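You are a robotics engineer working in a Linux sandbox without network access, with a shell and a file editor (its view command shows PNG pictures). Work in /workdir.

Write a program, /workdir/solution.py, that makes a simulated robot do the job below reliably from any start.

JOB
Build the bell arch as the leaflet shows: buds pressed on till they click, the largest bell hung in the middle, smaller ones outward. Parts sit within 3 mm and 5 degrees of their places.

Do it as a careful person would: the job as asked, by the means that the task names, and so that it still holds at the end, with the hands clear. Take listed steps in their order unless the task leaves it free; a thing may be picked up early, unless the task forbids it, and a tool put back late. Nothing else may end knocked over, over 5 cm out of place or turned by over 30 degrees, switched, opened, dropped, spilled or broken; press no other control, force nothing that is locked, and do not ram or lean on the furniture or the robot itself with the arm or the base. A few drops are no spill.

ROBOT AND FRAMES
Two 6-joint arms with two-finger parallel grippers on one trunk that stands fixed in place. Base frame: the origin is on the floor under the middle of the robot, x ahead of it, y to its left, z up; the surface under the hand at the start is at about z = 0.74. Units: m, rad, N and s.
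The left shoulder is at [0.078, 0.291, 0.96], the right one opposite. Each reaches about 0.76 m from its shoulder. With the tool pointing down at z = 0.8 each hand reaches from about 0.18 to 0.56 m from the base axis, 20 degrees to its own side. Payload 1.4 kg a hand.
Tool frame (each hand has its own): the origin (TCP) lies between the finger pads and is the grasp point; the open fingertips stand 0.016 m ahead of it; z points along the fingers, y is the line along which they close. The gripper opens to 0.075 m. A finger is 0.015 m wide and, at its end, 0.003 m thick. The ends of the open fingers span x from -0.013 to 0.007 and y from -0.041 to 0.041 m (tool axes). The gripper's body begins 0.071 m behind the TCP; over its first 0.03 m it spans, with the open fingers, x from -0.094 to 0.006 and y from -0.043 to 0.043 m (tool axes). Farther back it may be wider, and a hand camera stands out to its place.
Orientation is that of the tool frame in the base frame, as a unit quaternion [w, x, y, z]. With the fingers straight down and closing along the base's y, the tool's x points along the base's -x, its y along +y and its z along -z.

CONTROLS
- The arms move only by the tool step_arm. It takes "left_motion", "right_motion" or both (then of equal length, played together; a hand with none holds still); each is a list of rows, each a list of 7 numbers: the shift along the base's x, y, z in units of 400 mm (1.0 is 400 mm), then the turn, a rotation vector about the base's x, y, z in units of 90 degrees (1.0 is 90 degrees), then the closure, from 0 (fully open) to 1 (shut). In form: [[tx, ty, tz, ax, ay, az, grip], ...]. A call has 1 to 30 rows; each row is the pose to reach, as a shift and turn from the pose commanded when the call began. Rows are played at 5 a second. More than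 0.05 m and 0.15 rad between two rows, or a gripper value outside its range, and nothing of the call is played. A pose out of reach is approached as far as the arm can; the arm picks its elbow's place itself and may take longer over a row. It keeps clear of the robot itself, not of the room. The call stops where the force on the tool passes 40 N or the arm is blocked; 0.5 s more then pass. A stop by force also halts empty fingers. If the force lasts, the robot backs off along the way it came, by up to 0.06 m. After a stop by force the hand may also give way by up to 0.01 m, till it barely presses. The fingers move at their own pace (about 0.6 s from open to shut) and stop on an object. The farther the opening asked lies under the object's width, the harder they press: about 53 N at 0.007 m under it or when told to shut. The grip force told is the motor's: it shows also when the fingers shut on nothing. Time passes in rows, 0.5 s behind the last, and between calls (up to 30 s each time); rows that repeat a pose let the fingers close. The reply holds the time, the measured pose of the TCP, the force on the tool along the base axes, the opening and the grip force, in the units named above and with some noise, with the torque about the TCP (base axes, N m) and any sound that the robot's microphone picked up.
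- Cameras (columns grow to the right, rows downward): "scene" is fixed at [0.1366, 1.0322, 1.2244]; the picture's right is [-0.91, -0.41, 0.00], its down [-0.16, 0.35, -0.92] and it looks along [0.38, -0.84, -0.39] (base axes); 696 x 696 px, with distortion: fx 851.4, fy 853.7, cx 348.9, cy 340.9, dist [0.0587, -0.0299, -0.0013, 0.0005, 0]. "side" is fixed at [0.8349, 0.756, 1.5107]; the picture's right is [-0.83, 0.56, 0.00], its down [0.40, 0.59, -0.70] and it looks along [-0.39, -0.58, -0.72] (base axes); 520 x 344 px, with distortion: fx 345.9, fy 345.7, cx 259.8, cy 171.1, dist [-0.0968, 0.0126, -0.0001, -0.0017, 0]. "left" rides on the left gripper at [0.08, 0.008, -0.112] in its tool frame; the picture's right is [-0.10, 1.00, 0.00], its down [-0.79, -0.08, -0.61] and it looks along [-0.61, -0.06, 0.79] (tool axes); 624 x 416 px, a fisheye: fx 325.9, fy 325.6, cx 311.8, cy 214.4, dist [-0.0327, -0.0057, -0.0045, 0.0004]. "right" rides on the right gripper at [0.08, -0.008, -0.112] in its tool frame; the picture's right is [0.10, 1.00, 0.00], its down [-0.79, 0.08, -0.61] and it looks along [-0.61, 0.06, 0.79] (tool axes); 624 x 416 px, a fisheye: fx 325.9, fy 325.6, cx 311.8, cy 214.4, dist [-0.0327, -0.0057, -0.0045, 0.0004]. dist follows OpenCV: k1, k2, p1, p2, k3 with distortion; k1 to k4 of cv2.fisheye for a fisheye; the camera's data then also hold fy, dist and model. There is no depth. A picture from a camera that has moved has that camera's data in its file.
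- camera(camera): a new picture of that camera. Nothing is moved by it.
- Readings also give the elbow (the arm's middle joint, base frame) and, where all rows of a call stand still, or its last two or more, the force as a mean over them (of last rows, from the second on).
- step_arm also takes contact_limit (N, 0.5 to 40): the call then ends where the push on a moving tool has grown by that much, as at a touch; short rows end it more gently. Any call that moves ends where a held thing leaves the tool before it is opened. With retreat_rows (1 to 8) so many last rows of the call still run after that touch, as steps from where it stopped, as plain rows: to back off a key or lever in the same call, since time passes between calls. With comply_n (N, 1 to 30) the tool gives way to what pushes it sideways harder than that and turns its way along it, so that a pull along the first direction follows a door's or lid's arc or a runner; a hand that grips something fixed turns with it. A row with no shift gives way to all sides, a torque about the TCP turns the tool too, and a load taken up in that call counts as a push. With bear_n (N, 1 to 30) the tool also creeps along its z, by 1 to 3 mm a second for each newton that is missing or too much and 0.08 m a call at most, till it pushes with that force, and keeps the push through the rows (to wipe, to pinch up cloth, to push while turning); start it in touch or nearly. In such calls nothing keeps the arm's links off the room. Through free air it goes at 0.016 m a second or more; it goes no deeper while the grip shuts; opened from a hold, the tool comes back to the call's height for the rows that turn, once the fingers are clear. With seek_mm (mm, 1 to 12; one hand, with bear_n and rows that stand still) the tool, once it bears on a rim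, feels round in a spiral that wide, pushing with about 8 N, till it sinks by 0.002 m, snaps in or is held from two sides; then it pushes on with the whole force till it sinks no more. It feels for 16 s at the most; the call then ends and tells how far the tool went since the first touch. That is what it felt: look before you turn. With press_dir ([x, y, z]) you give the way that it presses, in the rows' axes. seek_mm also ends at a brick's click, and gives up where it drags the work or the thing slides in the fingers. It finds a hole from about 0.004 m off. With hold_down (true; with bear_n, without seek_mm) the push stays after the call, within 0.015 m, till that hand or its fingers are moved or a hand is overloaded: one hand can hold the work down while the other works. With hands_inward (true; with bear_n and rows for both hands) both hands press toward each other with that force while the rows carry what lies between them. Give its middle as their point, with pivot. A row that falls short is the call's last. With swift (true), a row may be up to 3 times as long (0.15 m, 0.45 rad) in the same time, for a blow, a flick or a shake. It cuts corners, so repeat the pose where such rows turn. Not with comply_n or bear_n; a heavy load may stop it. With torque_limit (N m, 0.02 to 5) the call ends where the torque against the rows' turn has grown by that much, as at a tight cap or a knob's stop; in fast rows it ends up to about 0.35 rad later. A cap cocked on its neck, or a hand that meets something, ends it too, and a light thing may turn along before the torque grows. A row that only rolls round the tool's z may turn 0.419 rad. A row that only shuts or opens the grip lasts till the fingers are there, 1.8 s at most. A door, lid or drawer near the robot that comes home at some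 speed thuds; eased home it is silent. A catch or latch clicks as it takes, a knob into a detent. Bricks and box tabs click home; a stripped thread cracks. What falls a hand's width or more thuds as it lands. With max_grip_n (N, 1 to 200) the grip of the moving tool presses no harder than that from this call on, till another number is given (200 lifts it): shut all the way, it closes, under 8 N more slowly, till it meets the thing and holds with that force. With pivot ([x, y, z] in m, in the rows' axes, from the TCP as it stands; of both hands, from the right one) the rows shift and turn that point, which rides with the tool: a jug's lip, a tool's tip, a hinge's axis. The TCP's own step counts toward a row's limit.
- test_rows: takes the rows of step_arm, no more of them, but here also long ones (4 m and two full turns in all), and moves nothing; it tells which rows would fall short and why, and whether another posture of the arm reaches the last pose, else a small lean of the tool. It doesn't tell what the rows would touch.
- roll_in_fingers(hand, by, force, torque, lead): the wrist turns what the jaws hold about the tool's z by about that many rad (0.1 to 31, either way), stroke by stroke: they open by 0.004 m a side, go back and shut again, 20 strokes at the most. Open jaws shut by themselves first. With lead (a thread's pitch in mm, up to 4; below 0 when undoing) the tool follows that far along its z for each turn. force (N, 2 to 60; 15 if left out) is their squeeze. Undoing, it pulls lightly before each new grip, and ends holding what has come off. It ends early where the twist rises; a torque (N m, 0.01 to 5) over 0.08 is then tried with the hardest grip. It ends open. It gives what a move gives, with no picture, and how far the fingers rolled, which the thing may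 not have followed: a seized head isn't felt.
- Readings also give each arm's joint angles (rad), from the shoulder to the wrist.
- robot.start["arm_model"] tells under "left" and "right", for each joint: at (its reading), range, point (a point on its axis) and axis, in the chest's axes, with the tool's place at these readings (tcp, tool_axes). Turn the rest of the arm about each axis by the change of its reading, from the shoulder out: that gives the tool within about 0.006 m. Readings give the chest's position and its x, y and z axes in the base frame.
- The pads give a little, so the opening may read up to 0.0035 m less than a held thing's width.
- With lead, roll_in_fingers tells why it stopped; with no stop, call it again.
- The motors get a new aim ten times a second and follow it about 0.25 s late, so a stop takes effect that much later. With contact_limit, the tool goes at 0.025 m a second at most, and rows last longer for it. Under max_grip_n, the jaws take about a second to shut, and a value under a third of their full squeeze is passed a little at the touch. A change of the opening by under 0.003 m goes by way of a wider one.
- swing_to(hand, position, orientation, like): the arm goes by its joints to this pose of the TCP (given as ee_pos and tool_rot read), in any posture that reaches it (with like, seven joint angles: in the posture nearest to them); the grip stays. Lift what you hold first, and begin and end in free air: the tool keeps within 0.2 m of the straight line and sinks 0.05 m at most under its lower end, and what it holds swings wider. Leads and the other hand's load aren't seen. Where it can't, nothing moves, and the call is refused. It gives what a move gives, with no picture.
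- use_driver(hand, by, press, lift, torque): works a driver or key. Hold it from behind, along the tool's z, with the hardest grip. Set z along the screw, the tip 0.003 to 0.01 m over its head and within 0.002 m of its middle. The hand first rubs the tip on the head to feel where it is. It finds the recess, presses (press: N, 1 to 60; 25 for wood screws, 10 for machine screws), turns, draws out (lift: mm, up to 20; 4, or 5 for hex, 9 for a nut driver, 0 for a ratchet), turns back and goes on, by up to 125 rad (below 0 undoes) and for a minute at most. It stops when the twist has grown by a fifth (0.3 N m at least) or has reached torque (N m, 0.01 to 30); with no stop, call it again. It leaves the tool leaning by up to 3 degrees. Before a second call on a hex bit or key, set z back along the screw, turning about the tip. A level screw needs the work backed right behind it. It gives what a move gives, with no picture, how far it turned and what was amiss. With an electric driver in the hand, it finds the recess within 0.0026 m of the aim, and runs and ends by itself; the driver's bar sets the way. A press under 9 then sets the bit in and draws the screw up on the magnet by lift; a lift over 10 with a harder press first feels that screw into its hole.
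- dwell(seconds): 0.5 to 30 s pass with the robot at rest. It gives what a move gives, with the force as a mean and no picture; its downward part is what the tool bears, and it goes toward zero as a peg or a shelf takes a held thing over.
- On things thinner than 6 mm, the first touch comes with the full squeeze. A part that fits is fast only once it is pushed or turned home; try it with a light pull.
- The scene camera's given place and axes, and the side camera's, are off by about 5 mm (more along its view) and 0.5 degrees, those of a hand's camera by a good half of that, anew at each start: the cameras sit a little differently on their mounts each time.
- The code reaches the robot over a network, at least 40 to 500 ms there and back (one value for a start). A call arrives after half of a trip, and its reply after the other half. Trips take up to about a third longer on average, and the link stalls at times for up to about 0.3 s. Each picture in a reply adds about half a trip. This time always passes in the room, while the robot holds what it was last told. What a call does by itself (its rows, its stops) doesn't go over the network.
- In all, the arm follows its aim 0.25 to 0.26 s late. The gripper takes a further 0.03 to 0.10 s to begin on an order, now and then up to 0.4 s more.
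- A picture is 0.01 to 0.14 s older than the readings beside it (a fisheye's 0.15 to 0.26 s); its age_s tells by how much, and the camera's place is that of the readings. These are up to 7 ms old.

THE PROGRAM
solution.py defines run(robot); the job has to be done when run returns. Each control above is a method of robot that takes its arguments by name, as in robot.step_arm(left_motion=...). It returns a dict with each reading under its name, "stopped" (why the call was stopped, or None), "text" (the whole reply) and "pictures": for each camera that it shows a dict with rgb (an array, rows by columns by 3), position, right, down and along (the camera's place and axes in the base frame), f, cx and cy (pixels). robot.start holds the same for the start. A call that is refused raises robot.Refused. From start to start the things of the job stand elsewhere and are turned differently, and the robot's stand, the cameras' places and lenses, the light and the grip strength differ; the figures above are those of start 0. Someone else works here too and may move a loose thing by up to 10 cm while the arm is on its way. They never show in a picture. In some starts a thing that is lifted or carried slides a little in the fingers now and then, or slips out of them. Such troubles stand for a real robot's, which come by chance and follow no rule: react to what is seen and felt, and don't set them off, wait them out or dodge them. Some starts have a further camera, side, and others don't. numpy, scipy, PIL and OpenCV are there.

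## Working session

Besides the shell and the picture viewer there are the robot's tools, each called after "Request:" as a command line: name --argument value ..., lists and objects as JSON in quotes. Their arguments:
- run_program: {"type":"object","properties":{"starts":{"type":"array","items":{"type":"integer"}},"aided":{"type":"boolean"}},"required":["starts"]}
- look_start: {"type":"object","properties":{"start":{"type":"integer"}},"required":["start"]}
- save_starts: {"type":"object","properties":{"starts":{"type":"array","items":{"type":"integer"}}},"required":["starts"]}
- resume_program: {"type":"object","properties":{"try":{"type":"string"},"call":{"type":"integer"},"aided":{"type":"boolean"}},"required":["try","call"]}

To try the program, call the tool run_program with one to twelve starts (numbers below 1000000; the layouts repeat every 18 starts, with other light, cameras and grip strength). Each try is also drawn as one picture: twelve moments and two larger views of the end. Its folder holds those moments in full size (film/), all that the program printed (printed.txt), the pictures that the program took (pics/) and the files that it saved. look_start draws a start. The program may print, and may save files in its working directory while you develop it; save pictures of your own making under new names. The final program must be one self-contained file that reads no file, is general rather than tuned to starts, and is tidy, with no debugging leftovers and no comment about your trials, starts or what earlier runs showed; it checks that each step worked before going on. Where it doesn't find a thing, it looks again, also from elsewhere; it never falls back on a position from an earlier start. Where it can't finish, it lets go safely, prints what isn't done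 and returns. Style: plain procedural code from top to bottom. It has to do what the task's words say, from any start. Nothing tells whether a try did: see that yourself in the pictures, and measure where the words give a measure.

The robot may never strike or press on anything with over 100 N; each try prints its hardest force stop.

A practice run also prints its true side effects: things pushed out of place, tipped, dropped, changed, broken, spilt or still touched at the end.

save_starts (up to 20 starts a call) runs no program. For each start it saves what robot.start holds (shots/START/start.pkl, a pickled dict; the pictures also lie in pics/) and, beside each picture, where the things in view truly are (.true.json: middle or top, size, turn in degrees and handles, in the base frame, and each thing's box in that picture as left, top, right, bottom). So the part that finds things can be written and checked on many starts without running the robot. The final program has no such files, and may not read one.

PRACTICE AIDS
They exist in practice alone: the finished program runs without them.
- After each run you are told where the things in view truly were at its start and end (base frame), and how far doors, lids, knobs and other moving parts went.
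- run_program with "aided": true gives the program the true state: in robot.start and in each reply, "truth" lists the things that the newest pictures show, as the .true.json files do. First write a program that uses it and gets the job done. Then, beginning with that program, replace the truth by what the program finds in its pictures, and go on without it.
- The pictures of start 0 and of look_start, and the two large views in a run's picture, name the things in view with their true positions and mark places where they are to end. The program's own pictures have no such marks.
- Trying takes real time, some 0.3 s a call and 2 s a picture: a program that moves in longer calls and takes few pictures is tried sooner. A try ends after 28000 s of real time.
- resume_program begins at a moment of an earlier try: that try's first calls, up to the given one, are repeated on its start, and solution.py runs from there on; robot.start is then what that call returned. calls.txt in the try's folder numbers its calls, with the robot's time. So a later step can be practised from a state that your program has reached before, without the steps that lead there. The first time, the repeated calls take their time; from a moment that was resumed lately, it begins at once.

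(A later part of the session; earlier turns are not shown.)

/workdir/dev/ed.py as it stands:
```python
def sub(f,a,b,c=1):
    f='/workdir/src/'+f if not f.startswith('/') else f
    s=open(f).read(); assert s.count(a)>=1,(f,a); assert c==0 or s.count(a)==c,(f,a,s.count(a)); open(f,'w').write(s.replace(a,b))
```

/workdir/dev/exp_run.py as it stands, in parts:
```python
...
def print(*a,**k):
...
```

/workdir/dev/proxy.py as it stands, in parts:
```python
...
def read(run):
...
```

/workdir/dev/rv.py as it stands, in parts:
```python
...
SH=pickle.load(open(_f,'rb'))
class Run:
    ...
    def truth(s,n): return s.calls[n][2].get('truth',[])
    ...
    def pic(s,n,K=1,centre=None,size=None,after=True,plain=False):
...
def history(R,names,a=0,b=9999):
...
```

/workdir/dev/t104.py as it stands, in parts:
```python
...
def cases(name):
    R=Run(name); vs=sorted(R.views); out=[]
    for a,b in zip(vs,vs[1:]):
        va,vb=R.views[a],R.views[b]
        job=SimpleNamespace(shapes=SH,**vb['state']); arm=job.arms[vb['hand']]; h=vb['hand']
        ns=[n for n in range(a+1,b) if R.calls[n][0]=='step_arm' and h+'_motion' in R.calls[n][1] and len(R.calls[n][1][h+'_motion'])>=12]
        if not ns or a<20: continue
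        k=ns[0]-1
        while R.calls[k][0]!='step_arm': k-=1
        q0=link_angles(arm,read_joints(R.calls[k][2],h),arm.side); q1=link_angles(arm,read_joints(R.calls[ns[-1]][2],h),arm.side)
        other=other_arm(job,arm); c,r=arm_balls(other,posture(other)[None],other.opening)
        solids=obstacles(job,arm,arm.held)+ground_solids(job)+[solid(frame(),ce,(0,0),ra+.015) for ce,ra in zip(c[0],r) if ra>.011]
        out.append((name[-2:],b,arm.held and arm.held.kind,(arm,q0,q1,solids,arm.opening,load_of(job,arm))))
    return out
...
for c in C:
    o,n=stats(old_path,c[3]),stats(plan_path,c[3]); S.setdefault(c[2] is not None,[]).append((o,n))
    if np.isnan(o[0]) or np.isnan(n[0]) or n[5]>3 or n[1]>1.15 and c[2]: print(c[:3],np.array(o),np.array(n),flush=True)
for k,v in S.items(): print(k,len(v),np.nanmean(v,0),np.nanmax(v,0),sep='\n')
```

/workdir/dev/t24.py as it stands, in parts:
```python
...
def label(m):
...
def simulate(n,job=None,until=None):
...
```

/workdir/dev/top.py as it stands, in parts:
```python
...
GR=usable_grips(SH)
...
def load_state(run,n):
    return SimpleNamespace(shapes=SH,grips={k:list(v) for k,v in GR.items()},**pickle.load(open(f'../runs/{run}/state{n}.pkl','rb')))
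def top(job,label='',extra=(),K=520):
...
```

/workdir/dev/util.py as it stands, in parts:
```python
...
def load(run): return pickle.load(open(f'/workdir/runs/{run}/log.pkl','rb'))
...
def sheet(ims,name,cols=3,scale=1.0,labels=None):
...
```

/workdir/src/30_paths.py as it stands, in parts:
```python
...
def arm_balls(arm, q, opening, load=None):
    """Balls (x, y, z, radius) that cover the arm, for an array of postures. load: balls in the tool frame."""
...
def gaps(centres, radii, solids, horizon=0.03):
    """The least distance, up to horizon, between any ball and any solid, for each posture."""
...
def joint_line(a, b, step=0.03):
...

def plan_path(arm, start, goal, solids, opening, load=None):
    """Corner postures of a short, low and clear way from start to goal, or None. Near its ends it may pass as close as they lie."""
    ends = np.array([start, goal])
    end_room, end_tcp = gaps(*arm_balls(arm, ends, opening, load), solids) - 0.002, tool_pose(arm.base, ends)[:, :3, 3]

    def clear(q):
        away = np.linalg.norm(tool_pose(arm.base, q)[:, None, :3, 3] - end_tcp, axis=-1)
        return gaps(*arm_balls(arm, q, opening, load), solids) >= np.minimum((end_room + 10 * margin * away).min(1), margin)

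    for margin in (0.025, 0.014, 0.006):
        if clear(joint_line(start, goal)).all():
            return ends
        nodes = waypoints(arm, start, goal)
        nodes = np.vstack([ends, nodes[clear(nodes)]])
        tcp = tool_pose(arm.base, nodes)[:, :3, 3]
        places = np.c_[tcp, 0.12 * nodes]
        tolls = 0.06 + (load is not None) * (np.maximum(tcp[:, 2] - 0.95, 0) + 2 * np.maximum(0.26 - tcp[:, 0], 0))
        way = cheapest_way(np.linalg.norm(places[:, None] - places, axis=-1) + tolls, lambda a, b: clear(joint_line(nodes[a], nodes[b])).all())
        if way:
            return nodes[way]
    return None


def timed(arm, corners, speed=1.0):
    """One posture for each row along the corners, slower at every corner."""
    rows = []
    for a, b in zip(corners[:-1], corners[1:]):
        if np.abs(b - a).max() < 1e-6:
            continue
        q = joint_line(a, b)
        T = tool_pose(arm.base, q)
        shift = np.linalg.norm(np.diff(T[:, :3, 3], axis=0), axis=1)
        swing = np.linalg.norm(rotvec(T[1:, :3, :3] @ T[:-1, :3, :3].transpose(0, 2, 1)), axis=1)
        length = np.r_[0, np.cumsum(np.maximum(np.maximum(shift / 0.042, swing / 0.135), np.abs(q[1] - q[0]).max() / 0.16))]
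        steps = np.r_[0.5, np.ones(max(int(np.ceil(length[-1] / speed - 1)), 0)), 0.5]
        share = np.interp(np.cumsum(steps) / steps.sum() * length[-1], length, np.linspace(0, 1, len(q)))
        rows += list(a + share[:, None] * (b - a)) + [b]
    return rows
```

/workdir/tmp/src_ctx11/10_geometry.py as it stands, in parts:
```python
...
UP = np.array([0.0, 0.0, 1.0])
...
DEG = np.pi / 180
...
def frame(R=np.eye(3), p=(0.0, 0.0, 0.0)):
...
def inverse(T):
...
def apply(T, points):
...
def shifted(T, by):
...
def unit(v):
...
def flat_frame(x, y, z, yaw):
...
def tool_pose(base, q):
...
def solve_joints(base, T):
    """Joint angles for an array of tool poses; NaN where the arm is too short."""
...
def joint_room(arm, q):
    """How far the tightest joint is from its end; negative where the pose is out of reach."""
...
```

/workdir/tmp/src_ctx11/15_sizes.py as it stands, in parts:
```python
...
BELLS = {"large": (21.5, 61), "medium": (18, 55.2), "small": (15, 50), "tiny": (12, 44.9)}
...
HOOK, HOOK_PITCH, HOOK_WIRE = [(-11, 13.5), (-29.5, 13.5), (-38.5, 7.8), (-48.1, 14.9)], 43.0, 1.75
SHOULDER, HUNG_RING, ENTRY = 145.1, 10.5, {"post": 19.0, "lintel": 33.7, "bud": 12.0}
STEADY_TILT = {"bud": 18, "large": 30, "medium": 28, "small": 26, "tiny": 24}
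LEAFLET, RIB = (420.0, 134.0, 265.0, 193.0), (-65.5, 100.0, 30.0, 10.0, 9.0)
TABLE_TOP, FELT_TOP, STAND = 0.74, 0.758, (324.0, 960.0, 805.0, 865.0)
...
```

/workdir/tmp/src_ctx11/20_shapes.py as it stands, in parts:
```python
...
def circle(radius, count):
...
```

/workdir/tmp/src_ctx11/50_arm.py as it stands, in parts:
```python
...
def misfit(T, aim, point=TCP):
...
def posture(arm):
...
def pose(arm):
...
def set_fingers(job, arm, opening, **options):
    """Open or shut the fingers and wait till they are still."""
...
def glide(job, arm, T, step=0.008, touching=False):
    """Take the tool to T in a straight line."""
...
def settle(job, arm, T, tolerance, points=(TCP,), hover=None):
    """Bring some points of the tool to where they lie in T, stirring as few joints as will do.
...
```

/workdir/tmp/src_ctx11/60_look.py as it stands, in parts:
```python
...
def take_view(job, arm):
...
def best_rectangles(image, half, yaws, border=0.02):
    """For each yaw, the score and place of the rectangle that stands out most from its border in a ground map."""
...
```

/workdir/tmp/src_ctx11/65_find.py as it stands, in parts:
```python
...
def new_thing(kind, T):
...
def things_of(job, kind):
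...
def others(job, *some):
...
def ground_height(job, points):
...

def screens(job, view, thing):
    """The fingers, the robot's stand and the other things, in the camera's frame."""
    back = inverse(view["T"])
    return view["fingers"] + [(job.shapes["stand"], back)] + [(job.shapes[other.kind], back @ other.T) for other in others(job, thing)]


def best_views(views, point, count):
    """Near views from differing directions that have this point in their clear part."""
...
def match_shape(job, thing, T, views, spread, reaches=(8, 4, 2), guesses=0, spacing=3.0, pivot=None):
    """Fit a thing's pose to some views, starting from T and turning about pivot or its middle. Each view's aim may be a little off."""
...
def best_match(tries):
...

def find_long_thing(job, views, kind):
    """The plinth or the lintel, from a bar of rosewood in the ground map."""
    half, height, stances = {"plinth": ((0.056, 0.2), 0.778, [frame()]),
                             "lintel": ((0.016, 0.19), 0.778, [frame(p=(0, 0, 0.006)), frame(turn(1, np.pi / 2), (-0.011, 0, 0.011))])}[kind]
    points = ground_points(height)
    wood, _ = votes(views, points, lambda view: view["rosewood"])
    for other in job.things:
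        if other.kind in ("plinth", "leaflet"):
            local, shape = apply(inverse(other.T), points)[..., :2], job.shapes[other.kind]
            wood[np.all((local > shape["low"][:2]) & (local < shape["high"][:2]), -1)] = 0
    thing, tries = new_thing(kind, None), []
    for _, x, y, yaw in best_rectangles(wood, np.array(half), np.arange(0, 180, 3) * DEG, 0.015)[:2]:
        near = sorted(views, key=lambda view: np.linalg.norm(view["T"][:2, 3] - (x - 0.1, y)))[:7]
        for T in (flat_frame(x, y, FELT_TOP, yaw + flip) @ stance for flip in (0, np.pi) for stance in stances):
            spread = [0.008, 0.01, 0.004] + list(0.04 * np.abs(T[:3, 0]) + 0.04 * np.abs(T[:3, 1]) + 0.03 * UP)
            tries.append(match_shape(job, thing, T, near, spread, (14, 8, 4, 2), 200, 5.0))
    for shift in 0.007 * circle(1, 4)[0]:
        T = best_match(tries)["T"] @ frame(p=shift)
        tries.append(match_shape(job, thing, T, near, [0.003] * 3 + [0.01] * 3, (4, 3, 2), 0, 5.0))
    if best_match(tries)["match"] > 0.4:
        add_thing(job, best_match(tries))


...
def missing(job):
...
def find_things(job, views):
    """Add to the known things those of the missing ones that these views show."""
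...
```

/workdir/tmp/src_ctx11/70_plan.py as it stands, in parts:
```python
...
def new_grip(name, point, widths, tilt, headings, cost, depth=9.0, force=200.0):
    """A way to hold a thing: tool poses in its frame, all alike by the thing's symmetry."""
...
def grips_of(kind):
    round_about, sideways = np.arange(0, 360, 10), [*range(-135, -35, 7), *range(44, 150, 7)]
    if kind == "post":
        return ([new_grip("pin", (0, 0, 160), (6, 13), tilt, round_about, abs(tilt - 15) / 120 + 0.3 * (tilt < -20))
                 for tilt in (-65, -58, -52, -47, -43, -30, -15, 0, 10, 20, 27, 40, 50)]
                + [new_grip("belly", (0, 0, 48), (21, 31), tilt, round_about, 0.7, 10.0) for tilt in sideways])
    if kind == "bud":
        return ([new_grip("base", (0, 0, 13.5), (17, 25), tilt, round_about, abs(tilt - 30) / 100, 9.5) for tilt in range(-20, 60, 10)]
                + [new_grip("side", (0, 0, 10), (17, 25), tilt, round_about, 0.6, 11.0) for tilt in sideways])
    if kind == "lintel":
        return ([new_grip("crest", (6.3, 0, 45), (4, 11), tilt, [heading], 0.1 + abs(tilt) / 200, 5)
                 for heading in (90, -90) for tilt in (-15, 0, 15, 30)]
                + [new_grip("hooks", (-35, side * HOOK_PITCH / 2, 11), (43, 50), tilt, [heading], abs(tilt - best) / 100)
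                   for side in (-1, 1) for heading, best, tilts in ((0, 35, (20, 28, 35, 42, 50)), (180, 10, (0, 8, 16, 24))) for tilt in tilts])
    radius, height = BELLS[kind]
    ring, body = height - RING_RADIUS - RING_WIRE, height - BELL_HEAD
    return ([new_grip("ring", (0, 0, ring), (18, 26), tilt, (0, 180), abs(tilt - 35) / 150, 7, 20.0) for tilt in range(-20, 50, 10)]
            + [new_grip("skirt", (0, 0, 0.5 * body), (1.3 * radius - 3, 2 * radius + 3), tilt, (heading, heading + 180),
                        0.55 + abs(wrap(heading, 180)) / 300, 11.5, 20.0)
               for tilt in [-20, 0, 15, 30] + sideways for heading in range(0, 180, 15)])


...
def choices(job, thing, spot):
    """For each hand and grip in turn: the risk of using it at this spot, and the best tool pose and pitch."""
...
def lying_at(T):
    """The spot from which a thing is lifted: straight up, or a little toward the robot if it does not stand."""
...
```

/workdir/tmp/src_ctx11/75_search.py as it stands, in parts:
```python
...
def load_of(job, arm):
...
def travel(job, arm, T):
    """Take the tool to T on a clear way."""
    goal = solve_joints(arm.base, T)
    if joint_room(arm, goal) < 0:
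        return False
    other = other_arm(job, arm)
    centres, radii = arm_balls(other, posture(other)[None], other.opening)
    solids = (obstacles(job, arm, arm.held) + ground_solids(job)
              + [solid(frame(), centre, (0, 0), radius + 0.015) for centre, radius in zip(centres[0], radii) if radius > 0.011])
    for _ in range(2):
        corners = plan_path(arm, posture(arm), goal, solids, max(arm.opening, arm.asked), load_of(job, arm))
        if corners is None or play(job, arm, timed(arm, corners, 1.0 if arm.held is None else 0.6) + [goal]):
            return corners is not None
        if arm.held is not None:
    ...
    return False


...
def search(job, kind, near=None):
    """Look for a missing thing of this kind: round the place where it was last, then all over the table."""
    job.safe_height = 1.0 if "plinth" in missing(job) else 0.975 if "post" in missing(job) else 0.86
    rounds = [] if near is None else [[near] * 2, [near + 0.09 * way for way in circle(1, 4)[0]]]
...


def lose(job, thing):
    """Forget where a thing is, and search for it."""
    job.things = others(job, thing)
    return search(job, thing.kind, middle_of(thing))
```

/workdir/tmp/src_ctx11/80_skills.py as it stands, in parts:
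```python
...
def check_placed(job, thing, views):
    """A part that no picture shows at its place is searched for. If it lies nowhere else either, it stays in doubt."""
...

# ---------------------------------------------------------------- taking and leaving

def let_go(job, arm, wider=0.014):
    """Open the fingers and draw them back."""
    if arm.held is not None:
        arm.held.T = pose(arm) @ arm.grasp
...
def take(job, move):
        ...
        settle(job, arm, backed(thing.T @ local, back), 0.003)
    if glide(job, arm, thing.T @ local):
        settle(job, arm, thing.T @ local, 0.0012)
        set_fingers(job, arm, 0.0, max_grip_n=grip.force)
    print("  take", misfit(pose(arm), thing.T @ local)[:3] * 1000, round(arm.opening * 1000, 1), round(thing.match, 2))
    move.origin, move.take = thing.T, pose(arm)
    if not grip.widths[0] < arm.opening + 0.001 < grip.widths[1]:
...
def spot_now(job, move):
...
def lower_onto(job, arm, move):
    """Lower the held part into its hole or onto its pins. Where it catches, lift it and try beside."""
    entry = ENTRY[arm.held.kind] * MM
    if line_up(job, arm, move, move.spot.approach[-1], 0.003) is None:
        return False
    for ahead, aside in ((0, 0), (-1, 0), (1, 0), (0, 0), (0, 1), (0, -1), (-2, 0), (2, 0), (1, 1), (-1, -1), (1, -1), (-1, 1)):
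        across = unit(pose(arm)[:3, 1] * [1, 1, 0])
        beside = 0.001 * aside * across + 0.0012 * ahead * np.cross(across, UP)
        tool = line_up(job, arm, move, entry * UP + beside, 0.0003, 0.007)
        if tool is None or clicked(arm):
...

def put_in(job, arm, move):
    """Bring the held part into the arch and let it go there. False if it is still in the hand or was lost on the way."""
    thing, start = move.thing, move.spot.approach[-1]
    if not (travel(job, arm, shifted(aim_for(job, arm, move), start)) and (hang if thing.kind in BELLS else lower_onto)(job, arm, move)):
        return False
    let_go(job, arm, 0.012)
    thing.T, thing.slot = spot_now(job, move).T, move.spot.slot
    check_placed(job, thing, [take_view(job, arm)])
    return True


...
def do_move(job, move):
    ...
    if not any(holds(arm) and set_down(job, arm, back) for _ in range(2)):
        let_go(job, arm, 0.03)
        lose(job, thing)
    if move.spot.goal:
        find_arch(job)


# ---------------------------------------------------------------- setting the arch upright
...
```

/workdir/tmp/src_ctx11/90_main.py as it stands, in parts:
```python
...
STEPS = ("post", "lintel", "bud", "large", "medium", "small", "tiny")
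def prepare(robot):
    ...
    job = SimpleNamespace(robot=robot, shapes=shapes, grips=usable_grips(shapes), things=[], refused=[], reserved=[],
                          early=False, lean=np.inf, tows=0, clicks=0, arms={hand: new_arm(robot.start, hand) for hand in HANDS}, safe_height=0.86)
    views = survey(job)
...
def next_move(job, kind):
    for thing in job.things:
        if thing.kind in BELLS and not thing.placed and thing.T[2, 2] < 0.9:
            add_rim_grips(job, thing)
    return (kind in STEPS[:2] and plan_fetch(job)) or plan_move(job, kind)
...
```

```bash
cd /workdir/dev; sed -i "s/if not ns or a<20: continue/if not ns or a<30 or not hasattr(job,'board'): continue/" t104.py; rm -f ../tmp/paths.pkl; time python t104.py
```

```text
< truncated: earlier output is in /tmp/bash_jobs.1000/37842aac3f90/stdout >
 3.57]
('56', 209, 'bud') [ 0.79  1.05  0.42 28.    4.    0.06] [ 0.58  0.99  0.42 22.    4.   10.86]
('56', 253, 'bud') [ 0.79  1.    0.26 32.    4.    0.18] [  nan   nan   nan   nan   nan 16.69]
('56', 451, 'medium') [ 0.83  1.12  0.26 36.    5.    0.17] [  nan   nan   nan   nan   nan 18.52]
('56', 461, None) [ 0.31  1.08  0.36 20.    4.    0.05] [ 0.22  1.04  0.36 15.    4.    3.19]
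('56', 501, 'small') [ 0.9   1.14  0.28 38.    5.    0.17] [  nan   nan   nan   nan   nan 17.41]
('56', 512, None) [ 0.93  1.27  0.23 30.    3.    0.04] [ 0.32  1.02  0.23 15.    3.    3.37]
('56', 525, 'tiny') [ 0.87  1.19  0.29 26.    3.    0.12] [  nan   nan   nan   nan   nan 28.55]
('56', 581, None) [ 0.55  1.08  0.36 24.    4.    0.1 ] [  nan   nan   nan   nan   nan 23.32]
('56', 592, None) [ 0.32  1.    0.37 14.    4.    0.02] [ 0.32  1.    0.37 13.    3.    3.16]
('56', 598, None) [ 0.47  1.09  0.36 17.    4.    0.04] [ nan  nan  nan  nan  nan 22.3]
('56', 612, 'tiny') [ 1.19  1.04  0.34 52.    4.    0.28] [  nan   nan   nan   nan   nan 26.61]
('56', 656, 'tiny') [ 1.26  1.14  0.22 40.    5.    0.14] [  nan   nan   nan   nan   nan 23.04]
('58', 133, 'lintel') [ 0.76  1.12  0.27 40.    4.    0.19] [  nan   nan   nan   nan   nan 14.51]
('58', 238, 'bud') [ 0.62  1.05  0.33 31.    5.    0.44] [ 0.35  0.99  0.28 24.    4.    3.1 ]
('58', 250, None) [ 0.51  1.08  0.42 22.    4.    0.06] [ 0.3   1.01  0.42 14.    3.    3.33]
('58', 268, None) [ 0.63  1.05  0.36 23.    4.    0.04] [ 0.45  0.98  0.36 18.    4.    9.39]
('62', 55, None) [ 0.4   1.04  0.39 16.    4.    0.03] [ 0.25  0.99  0.39 15.    3.    4.45]
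('62', 67, 'post') [ 1.38  1.27  0.26 51.    5.    0.19] [  nan   nan   nan   nan   nan 18.43]
('62', 89, 'post') [ 0.53  1.07  0.32 30.    4.    0.08] [ 0.28  0.95  0.32 23.    4.   14.67]
('62', 108, 'post') [ 0.46  1.03  0.28 16.    4.    0.03] [ 0.43  1.04  0.33 16.    3.    3.85]
('62', 204, 'lintel') [ 0.37  0.96  0.26 15.    3.    0.86] [ 0.2   0.91  0.26 10.    3.    9.93]
('62', 386, None) [ 0.35  1.02  0.29 20.    4.    0.02] [ 0.22  0.95  0.29 12.    3.    4.28]
('68', 88, None) [ 0.38  0.99  0.5  17.    4.    0.03] [ 0.25  0.94  0.5  11.    3.    4.01]
('68', 415, 'bud') [ 0.38  1.01  0.46 18.    4.    0.04] [ 0.33  0.99  0.46 14.    3.    3.73]
('68', 430, None) [ 0.73  1.27  0.45 24.    3.    0.04] [ 0.29  1.01  0.45 12.    3.    4.46]
('68', 485, 'medium') [ 1.47  1.1   0.2  48.    5.    0.27] [  nan   nan   nan   nan   nan 17.15]
('68', 495, None) [ 0.43  1.15  0.36 19.    4.    0.05] [ 0.22  1.04  0.36 15.    4.    3.67]
('68', 520, None) [ 0.86  1.08  0.22 28.    4.    0.04] [ 0.81  1.03  0.22 24.    3.   14.3 ]
('68', 586, 'small') [ 0.89  1.13  0.39 30.    3.    0.07] [ 0.53  0.94  0.39 22.    4.    9.7 ]
('68', 600, None) [ 0.98  1.25  0.28 32.    4.    0.07] [ 0.27  1.02  0.32 12.    3.   13.86]
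('68', 614, 'tiny') [ 0.77  1.12  0.36 32.    5.    0.27] [  nan   nan   nan   nan   nan 25.17]
('68', 707, 'tiny') [ 0.76  1.19  0.31 33.    4.    0.03] [  nan   nan   nan   nan   nan 11.18]
('68', 737, None) [ 0.88  1.08  0.16 31.    3.    0.09] [ 0.37  1.05  0.36 18.    3.    7.83]
('70', 97, 'post') [ 1.29  1.01  0.26 38.    4.    0.13] [  nan   nan   nan   nan   nan 33.72]
('70', 150, 'lintel') [ 0.44  0.96  0.26 20.    4.    0.14] [ 0.25  0.9   0.26 16.    4.    3.27]
('70', 456, None) [ 0.36  1.04  0.34 19.    4.    0.06] [ 0.23  1.01  0.34 12.    3.    3.71]
('70', 535, 'small') [ 0.5   1.03  0.23 24.    4.    0.06] [ 0.41  0.97  0.23 19.    3.    3.28]
('70', 557, 'small') [ 0.72  1.04  0.21 31.    4.    0.12] [ 0.53  0.95  0.25 28.    4.    6.52]
('70', 579, 'tiny') [ 0.67  1.05  0.28 21.    4.    0.09] [ 0.53  1.    0.28 21.    4.    7.29]
('74', 219, None) [ 0.56  0.99  0.32 22.    4.    0.06] [  nan   nan   nan   nan   nan 10.52]
('74', 401, None) [ 0.56  0.99  0.32 23.    4.    0.03] [  nan   nan   nan   nan   nan 10.85]
('74', 403, None) [ 0.69  1.07  0.3  24.    4.    0.04] [ 0.4   0.94  0.35 18.    3.    3.7 ]
Still running in the background as job /tmp/bash_jobs.1000/37842aac3f90 (pid 11588).
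```

```bash
cd /workdir; kill -- -$(cat /tmp/bash_jobs.1000/37842aac3f90/pid); python - <<'E'
s=open('/workdir/tmp/src_ctx11/30_paths.py').read()
a=s.index('def plan_path'); b=s.index('def timed')
new='''def grown_way(start, goal, free, raised):
    """Corner postures that join start and goal: by the raised postures over them, or else by two trees grown from there."""
    pairs = sorted(((a, b) for bs in [raised(goal)] for a in raised(start) for b in bs),
                   key=lambda ab: np.abs(ab[0] - start).sum() + np.abs(ab[0] - ab[1]).sum() + np.abs(ab[1] - goal).sum())
    for a, b in pairs:
        if free(a, b):
            return [start, a, b, goal]
    rng = np.random.default_rng(0)
    trees = [[[start]] + [[start, a] for a, _ in pairs[-1:]], [[goal]] + [[goal, b] for _, b in pairs[-1:]]]
    for attempt in range(500):
        grow, other = trees[attempt % 2], trees[1 - attempt % 2]
        aim = rng.uniform([-1.4, -0.7, 0.7, 0.0, -0.9, -1.9], [1.4, 0.9, 2.1, 1.5, 0.9, 1.9])
        branch = min(grow, key=lambda way: np.linalg.norm(way[-1] - aim))
        aim = branch[-1] + (aim - branch[-1]) * rng.uniform(0.1, 0.6)
        if free(branch[-1], aim):
            grow.append(branch + [aim])
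            meet = min(other, key=lambda way: np.linalg.norm(way[-1] - aim))
            if free(aim, meet[-1]):
                return (grow[-1] + meet[::-1])[::1 - 2 * (attempt % 2)]
    return None


def tightened(arm, way, free):
    """The way with its corners dropped or moved so that it is shorter, lower and farther from the robot's stand."""
    def cost(corners):
        q = np.concatenate([np.linspace(a, b, 6) for a, b in zip(corners[:-1], corners[1:])])
        tcp = tool_pose(arm.base, q)[:, :3, 3]
        steps = np.linalg.norm(np.diff(np.c_[tcp, 0.1 * q], axis=0), axis=1)
        return steps @ (1 + 10 * np.maximum(tcp[1:, 2] - 0.95, 0) + 20 * np.maximum(0.25 - tcp[1:, 0], 0))

    rng = np.random.default_rng(0)
    for _ in range(250):
        k = 1 + int(rng.uniform() * (len(way) - 2))
        a, corner, b = (way + way[-1:])[k - 1:k + 2]
        moved = corner + rng.uniform() ** 2 * (a + rng.uniform() * (b - a) - corner + 0.15 * rng.normal(size=6))
        if len(way) > 2 and rng.uniform() < 0.25 and cost([a, b]) < cost([a, corner, b]) + 0.05 and free(a, b):
            way = way[:k] + way[k + 1:]
        elif len(way) > 2 and joint_room(arm, moved) > 0.03 and cost([a, moved, b]) < cost([a, corner, b]) and free(a, moved) and free(moved, b):
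            way = way[:k] + [moved] + way[k + 1:]
    return way


def plan_path(arm, start, goal, solids, opening, load, margin):
    """Corner postures of a clear way from start to goal, or None. Near its ends it may pass as close as they lie."""
    ends = np.array([start, goal])
    end_room, end_tcp = gaps(*arm_balls(arm, ends, opening, load), solids) - 0.002, tool_pose(arm.base, ends)[:, :3, 3]

    def free(a, b):
        q = joint_line(a, b)
        away = np.linalg.norm(tool_pose(arm.base, q)[:, None, :3, 3] - end_tcp, axis=-1)
        need = np.minimum((end_room + 10 * margin * away).min(1), margin)
        return np.all(gaps(*arm_balls(arm, q, opening, load), solids) >= need)

    def raised(q):
        T = tool_pose(arm.base, q)
        inward = unit((arm.base - T)[:3, 3] * [1, 1, 0])
        shifts = [h * UP + back * inward for h in (0.06, 0.12, 0.2) for back in (0.0, 0.07)]
        options = solve_joints(arm.base, np.array([shifted(T, s) for s in shifts]))
        return [q] + [o for o in options if joint_room(arm, o) > 0.05 and free(q, o)]

    if free(start, goal):
        return [start, goal]
    way = grown_way(start, goal, free, raised)
    return way and tightened(arm, way, free)


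'''
open('/workdir/src/30_paths.py','w').write(s[:a]+new+s[b:])
E
cd dev; sed -i 's/stats(plan_path,c\[3\])/stats(lambda *a: plan_path(*a,.025),c[3])/; s/n\[5\]>3 or/n[5]>4 or/' t104.py; time python t104.py
```

```text
True
107
[[ 0.5   1.01  0.34 21.54  3.81  0.09]
 [ 0.35  0.96  0.35 17.27  3.36  0.88]]
[[ 1.81  1.44  0.54 60.    6.    1.14]
 [ 1.15  1.12  0.54 52.    6.    2.19]]
False
189
[[ 0.41  1.01  0.28 18.2   3.04  0.02]
 [ 0.33  0.98  0.29 15.96  2.67  0.39]]
[[ 0.98  1.28  0.53 32.    5.    0.19]
 [ 0.86  1.09  0.53 29.    4.    1.44]]
real	3m3.900s
user	3m3.618s
sys	0m0.124s
```

```bash
cd /workdir; cd dev; cat > e1.py <<'E'
from ed import sub
sub('30_paths.py','end_room + 10 * margin * away','end_room + 8 * margin * away')
sub('75_search.py','''        corners = plan_path(arm, posture(arm), goal, solids, max(arm.opening, arm.asked), load_of(job, arm))
''','''        ways = (plan_path(arm, posture(arm), goal, solids, max(arm.opening, arm.asked), load_of(job, arm), margin) for margin in (0.03, 0.018, 0.008))
        corners = next(filter(None, ways), None)
''')
sub('80_skills.py','''    if glide(job, arm, thing.T @ local):
        settle(job, arm, thing.T @ local, 0.0012)
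        set_fingers(job, arm, 0.0, max_grip_n=grip.force)
''','''    if glide(job, arm, thing.T @ local):
        settle(job, arm, thing.T @ local, 0.0012)
    if np.linalg.norm(misfit(pose(arm), thing.T @ local)[:3]) < 0.007:
        set_fingers(job, arm, 0.0, max_grip_n=grip.force)
''')
sub('70_plan.py','''                + [new_grip("hooks", (-35, side * HOOK_PITCH / 2, 11), (43, 50), tilt, [heading], abs(tilt - best) / 100)
                   for side in (-1, 1) for heading, best, tilts in ((0, 35, (20, 28, 35, 42, 50)), (180, 10, (0, 8, 16, 24))) for tilt in tilts])''',
'''                + [new_grip("hooks", (-35, side * HOOK_PITCH / 2, 13), (43, 50), tilt, [heading], abs(tilt - best) / 100)
                   for heading, best, tilts in ((0, 35, (20, 28, 35, 42, 50, 62, 75)), (180, 10, (-65, -50, 0, 8, 16, 24)))
                   for tilt in tilts for side in (-1, 1)])''')
sub('15_sizes.py','STEADY_TILT = {"bud": 18,','STEADY_TILT = {"lintel": 30, "bud": 18,')
sub('80_skills.py','''    if kind == "lintel":
        tool = spot.T @ inverse(arm.grasp)''','''    if kind == "lintel" and not move.pitch:
        tool = spot.T @ inverse(arm.grasp)''')
sub('80_skills.py','''    for ahead, aside in ((0, 0), (-1, 0), (1, 0), (0, 0), (0, 1), (0, -1), (-2, 0), (2, 0), (1, 1), (-1, -1), (1, -1), (-1, 1)):
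        across = unit(pose(arm)[:3, 1] * [1, 1, 0])
        beside = 0.001 * aside * across + 0.0012 * ahead * np.cross(across, UP)
''','''    nearer = 2 * (move.grip.name == "belly" and move.grip.tilt > 0)
    for ahead, aside in PROBES:
        across = unit(pose(arm)[:3, 1] * [1, 1, 0])
        beside = 0.001 * aside * across + 0.0012 * (ahead - nearer) * np.cross(across, UP)
''')
sub('80_skills.py','''    """Lower the held part into its hole or onto its pins. Where it catches, lift it and try beside."""
''','''    """Lower the held part into its hole or onto its pins. Where it catches, lift it and try beside.

    The camera judges distance least well, and sees a post held low down from the side nearer than it is.
    """
''')
sub('80_skills.py','''# ---------------------------------------------------------------- taking and leaving
''','''# ---------------------------------------------------------------- taking and leaving

PROBES = ((0, 0), (-1, 0), (1, 0), (-2, 0), (2, 0), (0, 0), (0, 1), (0, -1), (-3, 0), (3, 0), (1, 1), (-1, -1), (1, -1), (-1, 1))

''')
E
python e1.py; cat > t105.py <<'E'
from top import *
for name,a,b in (('016_start62',312,353),('016_start71',132,200)):
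    R=Run(name); ns=[n for n in R.views if a<=n<=b][:8]; print(name,[(n,R.views[n]['by'][-1]) for n in ns]); history(R,['lintel'],a-20,b)
    ims=[R.pic(n,1,after=False) for n in ns[:3]]; globals().setdefault('I',[]).extend(ims)
sheet(I,'a',3,1)
E
python t105.py; grep -A30 "^#8. \|^#9. " ../runs/016_start71/dbg.txt | grep -v "Not done" | cut -c1-120 | head -30
```

```text
016_start62 [(314, 'look_at'), (316, 'look_at'), (318, 'look_at'), (320, 'look_at'), (322, 'look_at'), (324, 'look_at'), (326, 'look_at'), (328, 'look_at')]
293 lintel [371, 207, 852] -111.0 1 | 299 lintel [368, 205, 825] -111.0 0 | 309 lintel [371, 206, 825] -112.0 0 | 
016_start71 [(132, 'do_move'), (137, 'look_at'), (140, 'look_at'), (143, 'look_at'), (145, 'look_at'), (147, 'look_at'), (149, 'look_at'), (152, 'look_at')]
114 lintel [228, 194, 831] -89.0 1 | 116 lintel [357, 209, 844] -112.0 2 | 121 lintel [356, 210, 825] -111.0 0 | 132 lintel [405, 191, 823] -112.0 90 | 169 lintel [405, 189, 823] -112.0 90 | 
#83 t161 r360 lintel rest left crest 0 p0.0 m0.5 from [240. 200. 784.]
  take [-0.2  0.1  1. ] 7.7 0.64
  failed 0.0 []
  LOSE #98-103 lintel [245. 197. 785.] [245. 196. 785.]
#103 t199 r406 lintel rest left crest 0 p0.0 m0.5 from [245. 196. 785.]
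  take [-0.1  0.5  0.1] 7.7 0.64
#121 t239 r450 lintel goal 0 left hooks 28 p0.0 m0.3 from [373. 203. 811.]
  take [-0.8 -1.1 -1.1] 46.7 0.57
  failed 0.0 []
  LOSE #135-164 lintel [376. 202. 847.] [504. 698. 771.]
#166 t375 r608 lintel goal 0 left hooks 50 p0.0 m0.8 from [504. 698. 771.]
  LOSE #170-174 lintel [504. 698. 771.] [491.  34. 777.]
no move lintel
  LOSE #174-225 lintel [491.  34. 777.] [ 145. -220.  782.]
no move lintel
  LOSE #225-248 lintel [ 145. -220.  782.] [ 144. -419.  780.]
end 249 648.5 907 left ['lintel', 'bud', 'large', 'medium', 'small', 'tiny']
```

View /workdir/tmp/a.png

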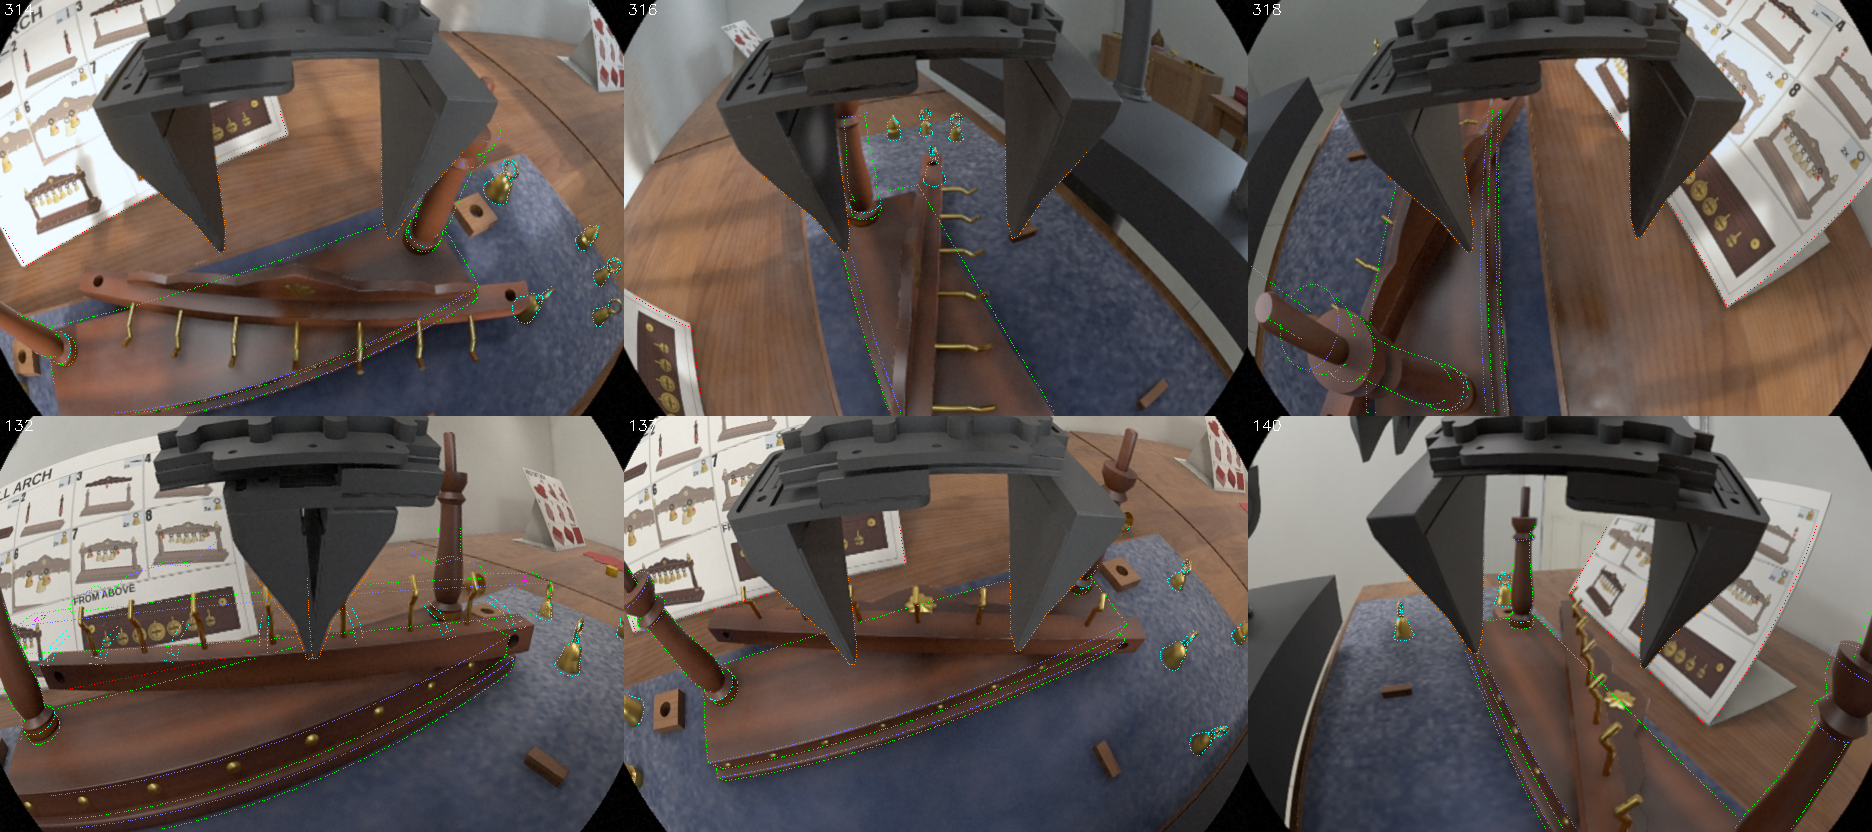

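```bash
cd /workdir/dev; cat > e1.py <<'E'
from ed import sub
sub('65_find.py','''def screens(job, view, thing):''','''def depth_in_ground(job, kind, T):
    """How far a thing would have to rise to rest on what lies under it."""
    points = apply(T, job.shapes[kind]["skin"])
    return (ground_height(job, points) - points[:, 2]).max()


def screens(job, view, thing):''')
sub('65_find.py','''def find_long_thing(job, views, kind):
    """The plinth or the lintel, from a bar of rosewood in the ground map."""
''','''def landings(job, thing, views, stances):
    """The likeliest poses in which a long thing may have come down near where it was last."""
    last = flat_frame(*thing.T[:2, 3], 0, np.arctan2(-thing.T[0, 1], thing.T[1, 1]))
    poses = [last @ flat_frame(x, 0, 0, yaw * DEG) @ stance for x in np.arange(-0.06, 0.07, 0.015) for yaw in (-8, 0, 8) for stance in stances]
    near = best_views(views, np.r_[last[:2, 3], FELT_TOP + 0.03], 2)
    tries = [match_shape(job, thing, shifted(T, depth_in_ground(job, thing.kind, T) * UP), near, [0.008, 0.012, 0.004, 0.05, 0.05, 0.05], (14, 7, 3), 200, 6.0)
             for T in poses if near]
    return [found["T"] for found in sorted(tries, key=lambda found: -found["match"] * (found["count"] > 100))[:3]]


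def find_long_thing(job, views, kind):
    """The plinth or the lintel, from a bar of rosewood in the ground map or from where it was lost."""
''')
sub('65_find.py','''    thing, tries = new_thing(kind, None), []
    for _, x, y, yaw in best_rectangles(wood, np.array(half), np.arange(0, 180, 3) * DEG, 0.015)[:2]:
        near = sorted(views, key=lambda view: np.linalg.norm(view["T"][:2, 3] - (x - 0.1, y)))[:7]
        for T in (flat_frame(x, y, FELT_TOP, yaw + flip) @ stance for flip in (0, np.pi) for stance in stances):
            spread = [0.008, 0.01, 0.004] + list(0.04 * np.abs(T[:3, 0]) + 0.04 * np.abs(T[:3, 1]) + 0.03 * UP)
            tries.append(match_shape(job, thing, T, near, spread, (14, 8, 4, 2), 200, 5.0))
    for shift in 0.007 * circle(1, 4)[0]:
        T = best_match(tries)["T"] @ frame(p=shift)
        tries.append(match_shape(job, thing, T, near, [0.003] * 3 + [0.01] * 3, (4, 3, 2), 0, 5.0))
    if best_match(tries)["match"] > 0.4:
''','''    bars = best_rectangles(wood * (points[..., 0] > 0.19), np.array(half), np.arange(0, 180, 3) * DEG, 0.015)[:2]
    poses = [flat_frame(x, y, FELT_TOP, yaw + flip) @ stance for _, x, y, yaw in bars for flip in (0, np.pi) for stance in stances]
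    if job.lost and job.lost.kind == kind:
        poses += landings(job, job.lost, views, stances)
    thing, tries = new_thing(kind, None), []

    def match(T, *search):
        near = sorted(views, key=lambda view: np.linalg.norm(view["T"][:2, 3] - T[:2, 3] + (0.1, 0)))[:7]
        found = match_shape(job, thing, T, near, *search, 5.0)
        tries.append(dict(found, match=found["match"] * min(found["count"] / 250, 1)))

    for T in poses:
        match(T, [0.008, 0.01, 0.004, 0.04, 0.04, 0.035], (14, 8, 4, 2), 200)
    for shift in 0.007 * circle(1, 4)[0]:
        match(best_match(tries)["T"] @ frame(p=shift), [0.003] * 3 + [0.01] * 3, (4, 3, 2), 0)
    if best_match(tries)["match"] > 0.4:
''')
sub('75_search.py','''    job.things = others(job, thing)
    return search''','''    job.things, job.lost = others(job, thing), thing
    return search''')
sub('75_search.py','''0.975 if "post" in missing(job) else 0.86''','''0.975 if "post" in missing(job) else 0.9 if "lintel" in missing(job) else 0.86''')
sub('90_main.py','early=False, lean','lost=None, early=False, lean')
sub('90_main.py','''    for thing in job.things:
        if thing.kind in BELLS and not thing.placed and thing.T[2, 2] < 0.9:
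''','''    for thing in (thing for thing in job.things if thing.kind in STEPS and not thing.placed):
        depth = depth_in_ground(job, thing.kind, thing.T)
        thing.T = shifted(thing.T, depth * (0 < depth < 0.005) * UP)
        if thing.kind in BELLS and thing.T[2, 2] < 0.9:
''')
sub('80_skills.py','''def put_in(job, arm, move):
    """Bring the held part into the arch and let it go there. False if it is still in the hand or was lost on the way."""
    thing, start = move.thing, move.spot.approach[-1]
''','''def check_goal(job, arm, move):
    """Check on a part that has left the fingers at its goal."""
    move.thing.T, move.thing.slot = spot_now(job, move).T, move.spot.slot
    check_placed(job, move.thing, [take_view(job, arm)])


def put_in(job, arm, move):
    """Bring the held part into the arch and let it go there. False if it is still in the hand or was lost on the way."""
    thing, start = move.thing, move.spot.approach[-1]
''')
sub('80_skills.py','''    thing.T, thing.slot = spot_now(job, move).T, move.spot.slot
    check_placed(job, thing, [take_view(job, arm)])
    return True
''','''    check_goal(job, arm, move)
    return True
''')
sub('80_skills.py','''        let_go(job, arm, 0.03)
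        lose(job, thing)
''','''        let_go(job, arm, 0.03)
        if move.spot.goal and np.linalg.norm((thing.T - spot_now(job, move).T)[:3, 3]) < 0.045 and "thud" not in arm.heard:
            check_goal(job, arm, move)
        else:
            lose(job, thing)
''')
sub('/workdir/dev/top.py','tows=0,','lost=None,tows=0,')
sub('/workdir/dev/top.py',"    return SimpleNamespace(shapes=SH,grips={k:list(v) for k,v in GR.items()},**pickle.load(open(f'../runs/{run}/state{n}.pkl','rb')))","    return SimpleNamespace(shapes=SH,grips={k:list(v) for k,v in GR.items()},**dict({'lost':None},**pickle.load(open(f'../runs/{run}/state{n}.pkl','rb'))))")
E
python e1.py; cat > t105.py <<'E'
from top import *
import time
I=[]
for name,s,ns in (('016_start62',299,(314,316)),('016_start71',121,(137,140)),('016_start71',83,(100,103))):
    R=Run(name); ns=[min(k for k in R.views if k>=n) for n in ns]; V=[R.job(n)[2] for n in ns]; job=R.job(ns[-1])[0]
    job.grips={k:list(v) for k,v in GR.items()}
    job.lost=things_of(load_state(name,s),'lintel')[0]; job.things=[t for t in job.things if t.kind!='lintel']
    t=time.time(); find_things(job,V); L=things_of(job,'lintel')
    print(name,time.time()-t,L and (apply(L[0].T,(-.019,0,.0316))*1000,L[0].T[2,2],L[0].match),[x['centre'] for x in R.truth(ns[0]) if 'lintel' in x['name']])
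    if L:
        pickle.dump({k:v for k,v in vars(job).items() if k not in('shapes','grips')},open(f'../runs/{name}/state9{s}.pkl','wb'))
        from t24 import simulate
        job.refused=[]; simulate(0,job,'bud') ; 
        job=load_state(name,int(f'9{s}')); job.refused=[]
        from t24 import label
        for _ in range(5):
            t=time.time(); m=next_move(job,'lintel')
            if not m: print('none'); break
            print('  ',label(m),round(m.risk,2),(m.spot.T[:3,3]*1000).round(),round(time.time()-t)); m.thing.T=m.spot.T; m.thing.moves+=1
            if m.spot.goal: break
E
python t105.py
```

```text
016_start62 7.201254844665527 (array([370.84, 206.67, 826.81]), np.float64(0.9999845127632632), 0.5429382016503554) [[0.371, 0.206, 0.825]]
   liLh35 0.25 [401. 251. 926.] 1
016_start71 5.4735212326049805 (array([403.32, 191.4 , 826.16]), np.float64(0.02130838299137465), 0.4674541523853403) [[0.405, 0.191, 0.823]]
   li~Lh75p22(0.8) 0.82 [302. 531. 759.] 2
   liLh35 0.16 [391. 203. 919.] 1
016_start71 4.992304086685181 (array([225.7 , 195.71, 801.07]), np.float64(0.9999046265217075), 0.6945777916220999) [[0.227, 0.196, 0.799]]
   li~Lc0 0.45 [375. 202. 794.] 1
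   liLh35 0.23 [391. 203. 919.] 1
```

```bash
cd /workdir/dev; cat > t106.py <<'E'
from top import *
R=Run('016_start58'); n=max(R.views); job=R.job(n)[0]; job.lost=None
st=load_state('016_start58',248); job.things=st.things; job.refused=[]
job.grips={k:list(v) for k,v in GR.items()}
b=things_of(job,'large')[0]
for x in (.167,.18,.19,.2,.22):
  for yaw in (0,48,90):
    b.T=flat_frame(x,.419,.74,yaw*DEG); out=[]
    for extra in (0,1):
        radius,height=BELLS['large']; ring,body=height-11.27,height-23.6
        job.grips['large']=list(GR['large'])+extra*([new_grip('ring',(0,0,ring),(18,26),t,(0,180),.5,7,20.) for t in(-30,-40,-50)]+[new_grip('skirt',(0,0,.5*body),(20,46),t,range(0,360,15),.6,11.5,20.) for t in(-28,)]+[new_grip('head',(0,0,ring-4),(2,26),t,range(0,360,15),.7,11.5,20.) for t in(-50,-40,-30,-20)])
        c=choices(job,b,lying_at(b.T)); k=np.argmin(c.risks); G=job.grips['large']; out.append((G[k%len(G)].name,G[k%len(G)].tilt,round(float(c.risks[k]),2)))
    print(x,yaw,out)
E
python t106.py
```

```text
0.167 0 [('ring', -20, inf), ('ring', -20, inf)]
0.167 48 [('ring', -20, inf), ('ring', -20, inf)]
0.167 90 [('ring', -20, inf), ('ring', -20, inf)]
0.18 0 [('skirt', -20, 0.95), ('skirt', -28, 0.72)]
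0.18 48 [('ring', -20, inf), ('skirt', -28, 0.97)]
0.18 90 [('skirt', -20, 1.74), ('skirt', -28, 0.72)]
0.19 0 [('skirt', -20, 0.18), ('skirt', -20, 0.18)]
0.19 48 [('skirt', -20, 0.33), ('skirt', -28, 0.2)]
0.19 90 [('skirt', -20, 0.33), ('skirt', -28, 0.19)]
0.2 0 [('ring', 0, 0.09), ('ring', 0, 0.09)]
0.2 48 [('skirt', -20, 0.23), ('skirt', -28, 0.18)]
0.2 90 [('skirt', -20, 0.27), ('skirt', -28, 0.18)]
0.22 0 [('ring', 0, 0.09), ('ring', 0, 0.09)]
0.22 48 [('ring', -10, 0.09), ('ring', -10, 0.09)]
0.22 90 [('skirt', -20, 0.3), ('skirt', -28, 0.18)]
```

```bash
cd /workdir; sed -i 's/for tilt in \[-20, 0, 15, 30\] + sideways/for tilt in [-28, -20, 0, 15, 30] + sideways/' src/70_plan.py; grep -A2 "^#.* large" runs/016_start74/dbg.txt | grep -v "glide\|^--" | cut -c1-110;  grep -A12 "^#.* bud" runs/016_start66/dbg.txt | grep -v "glide\|^--\|press" | cut -c1-110 | head -48
```

```text
#640 t1123 r1938 large rest left skirt 121 p0.0 m1.4 from [455. 691. 754.]
  take [-2.3 -3.7 -2.2] 32.8 0.52
#660 t1177 r2012 large rest left skirt 79 p30.0 m0.9 from [375. 420. 777.]
  take [ -0.1  -5.9 -35. ] 0.0 0.7
#679 t1221 r2096 large rest left skirt 93 p0.0 m1.4 from [373. 418. 773.]
  take [-17.3  -7.2  -6.9] 0.0 0.66
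#696 t1259 r2160 large rest left skirt 114 p0.0 m1.4 from [373. 419. 776.]
#698 t1277 r2185 large rest left skirt 79 p30.0 m1.2 from [368. 410. 773.]
  take [-2.1 -0.5 -0.2] 49.9 0.63
#717 t1317 r2248 large rest left skirt 114 p0.0 m1.4 from [365. 409. 775.]
  take [-0.6 -0.3 -0.2] 32.8 0.64
#739 t1363 r2310 large rest left skirt 72 p22.5 m1.1 from [296. 358. 777.]
  take [-1.2  0.8  0.6] 33.1 0.65
#758 t1406 r2365 large goal 0 left ring 20 p0.0 m0.2 from [294. 365. 779.]
  take [ 0.  -1.2  0.6] 21.4 0.69
#305 t456 r965 bud goal 1 left base 30 p0.0 m0.2 from [472. 512. 771.]
  take [-1.  -0.   0.3] 20.5 0.81
  lower 0 0 True [1.4 0.3 4.7] [-4.5  0.  -2.1] []
  check bud 0.55 86 [0.3 0.1 0.4] [0.2 0.  0. ]
#335 t497 r1038 bud goal -1 left base 40 p0.0 m0.3 from [ 528. -164.  773.]
#338 t505 r1046 bud goal -1 left base 40 p0.0 m0.3 from [ 528. -164.  773.]
  take [-0.8  0.2  1.1] 20.9 0.78
  failed 0.0 []
  LOSE #353-358 bud [ 533. -168.  816.] [ 510. -131.  771.]
#361 t541 r1106 bud goal -1 right side 86 p0.0 m0.8 from [ 510. -131.  771.]
  take [-0.4  1.4 -1.1] 20.5 0.7
  lower 0 0 True [-0.8  0.2  4.8] [-0.5  0.   1.8] []
  lower -1 0 False [-1.2 -0.3  2. ] [-2.  -1.3  4.6] []
  lower 1 0 True [-0.3  0.3 10.1] [-2.2 -0.8  2.4] []
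#535 t789 r1602 bud rest right side -51 p-18.0 m1.0 from [ 515. -128.  769.]
  take [ 0.4  2.6 -0.7] 20.5 0.57
#560 t839 r1678 bud goal -1 left base 40 p0.0 m0.2 from [463. -73. 778.]
  take [-0.6  0.7 -0.1] 20.2 0.86
  lower 0 0 True [0.1 0.  5.6] [-4.2  1.5  0. ] []
  check bud 0.6 84 [-0.  -0.7  0.3] [ 0.3 -0.2  0. ]
#592 t888 r1750 large goal 0 left ring 30 p0.0 m0.2 from [423. 452. 774.]
  take [ 0.1  0.5 -0.1] 21.2 0.77
  hang [-1.  -0.9  5.7]
  check large 0.62 162 [ 2.5 -0.1 -1. ] [-0.5  0.8  0.3]
#617 t928 r1807 medium goal 1 left ring 30 p0.0 m0.3 from [375. 604. 770.]
```

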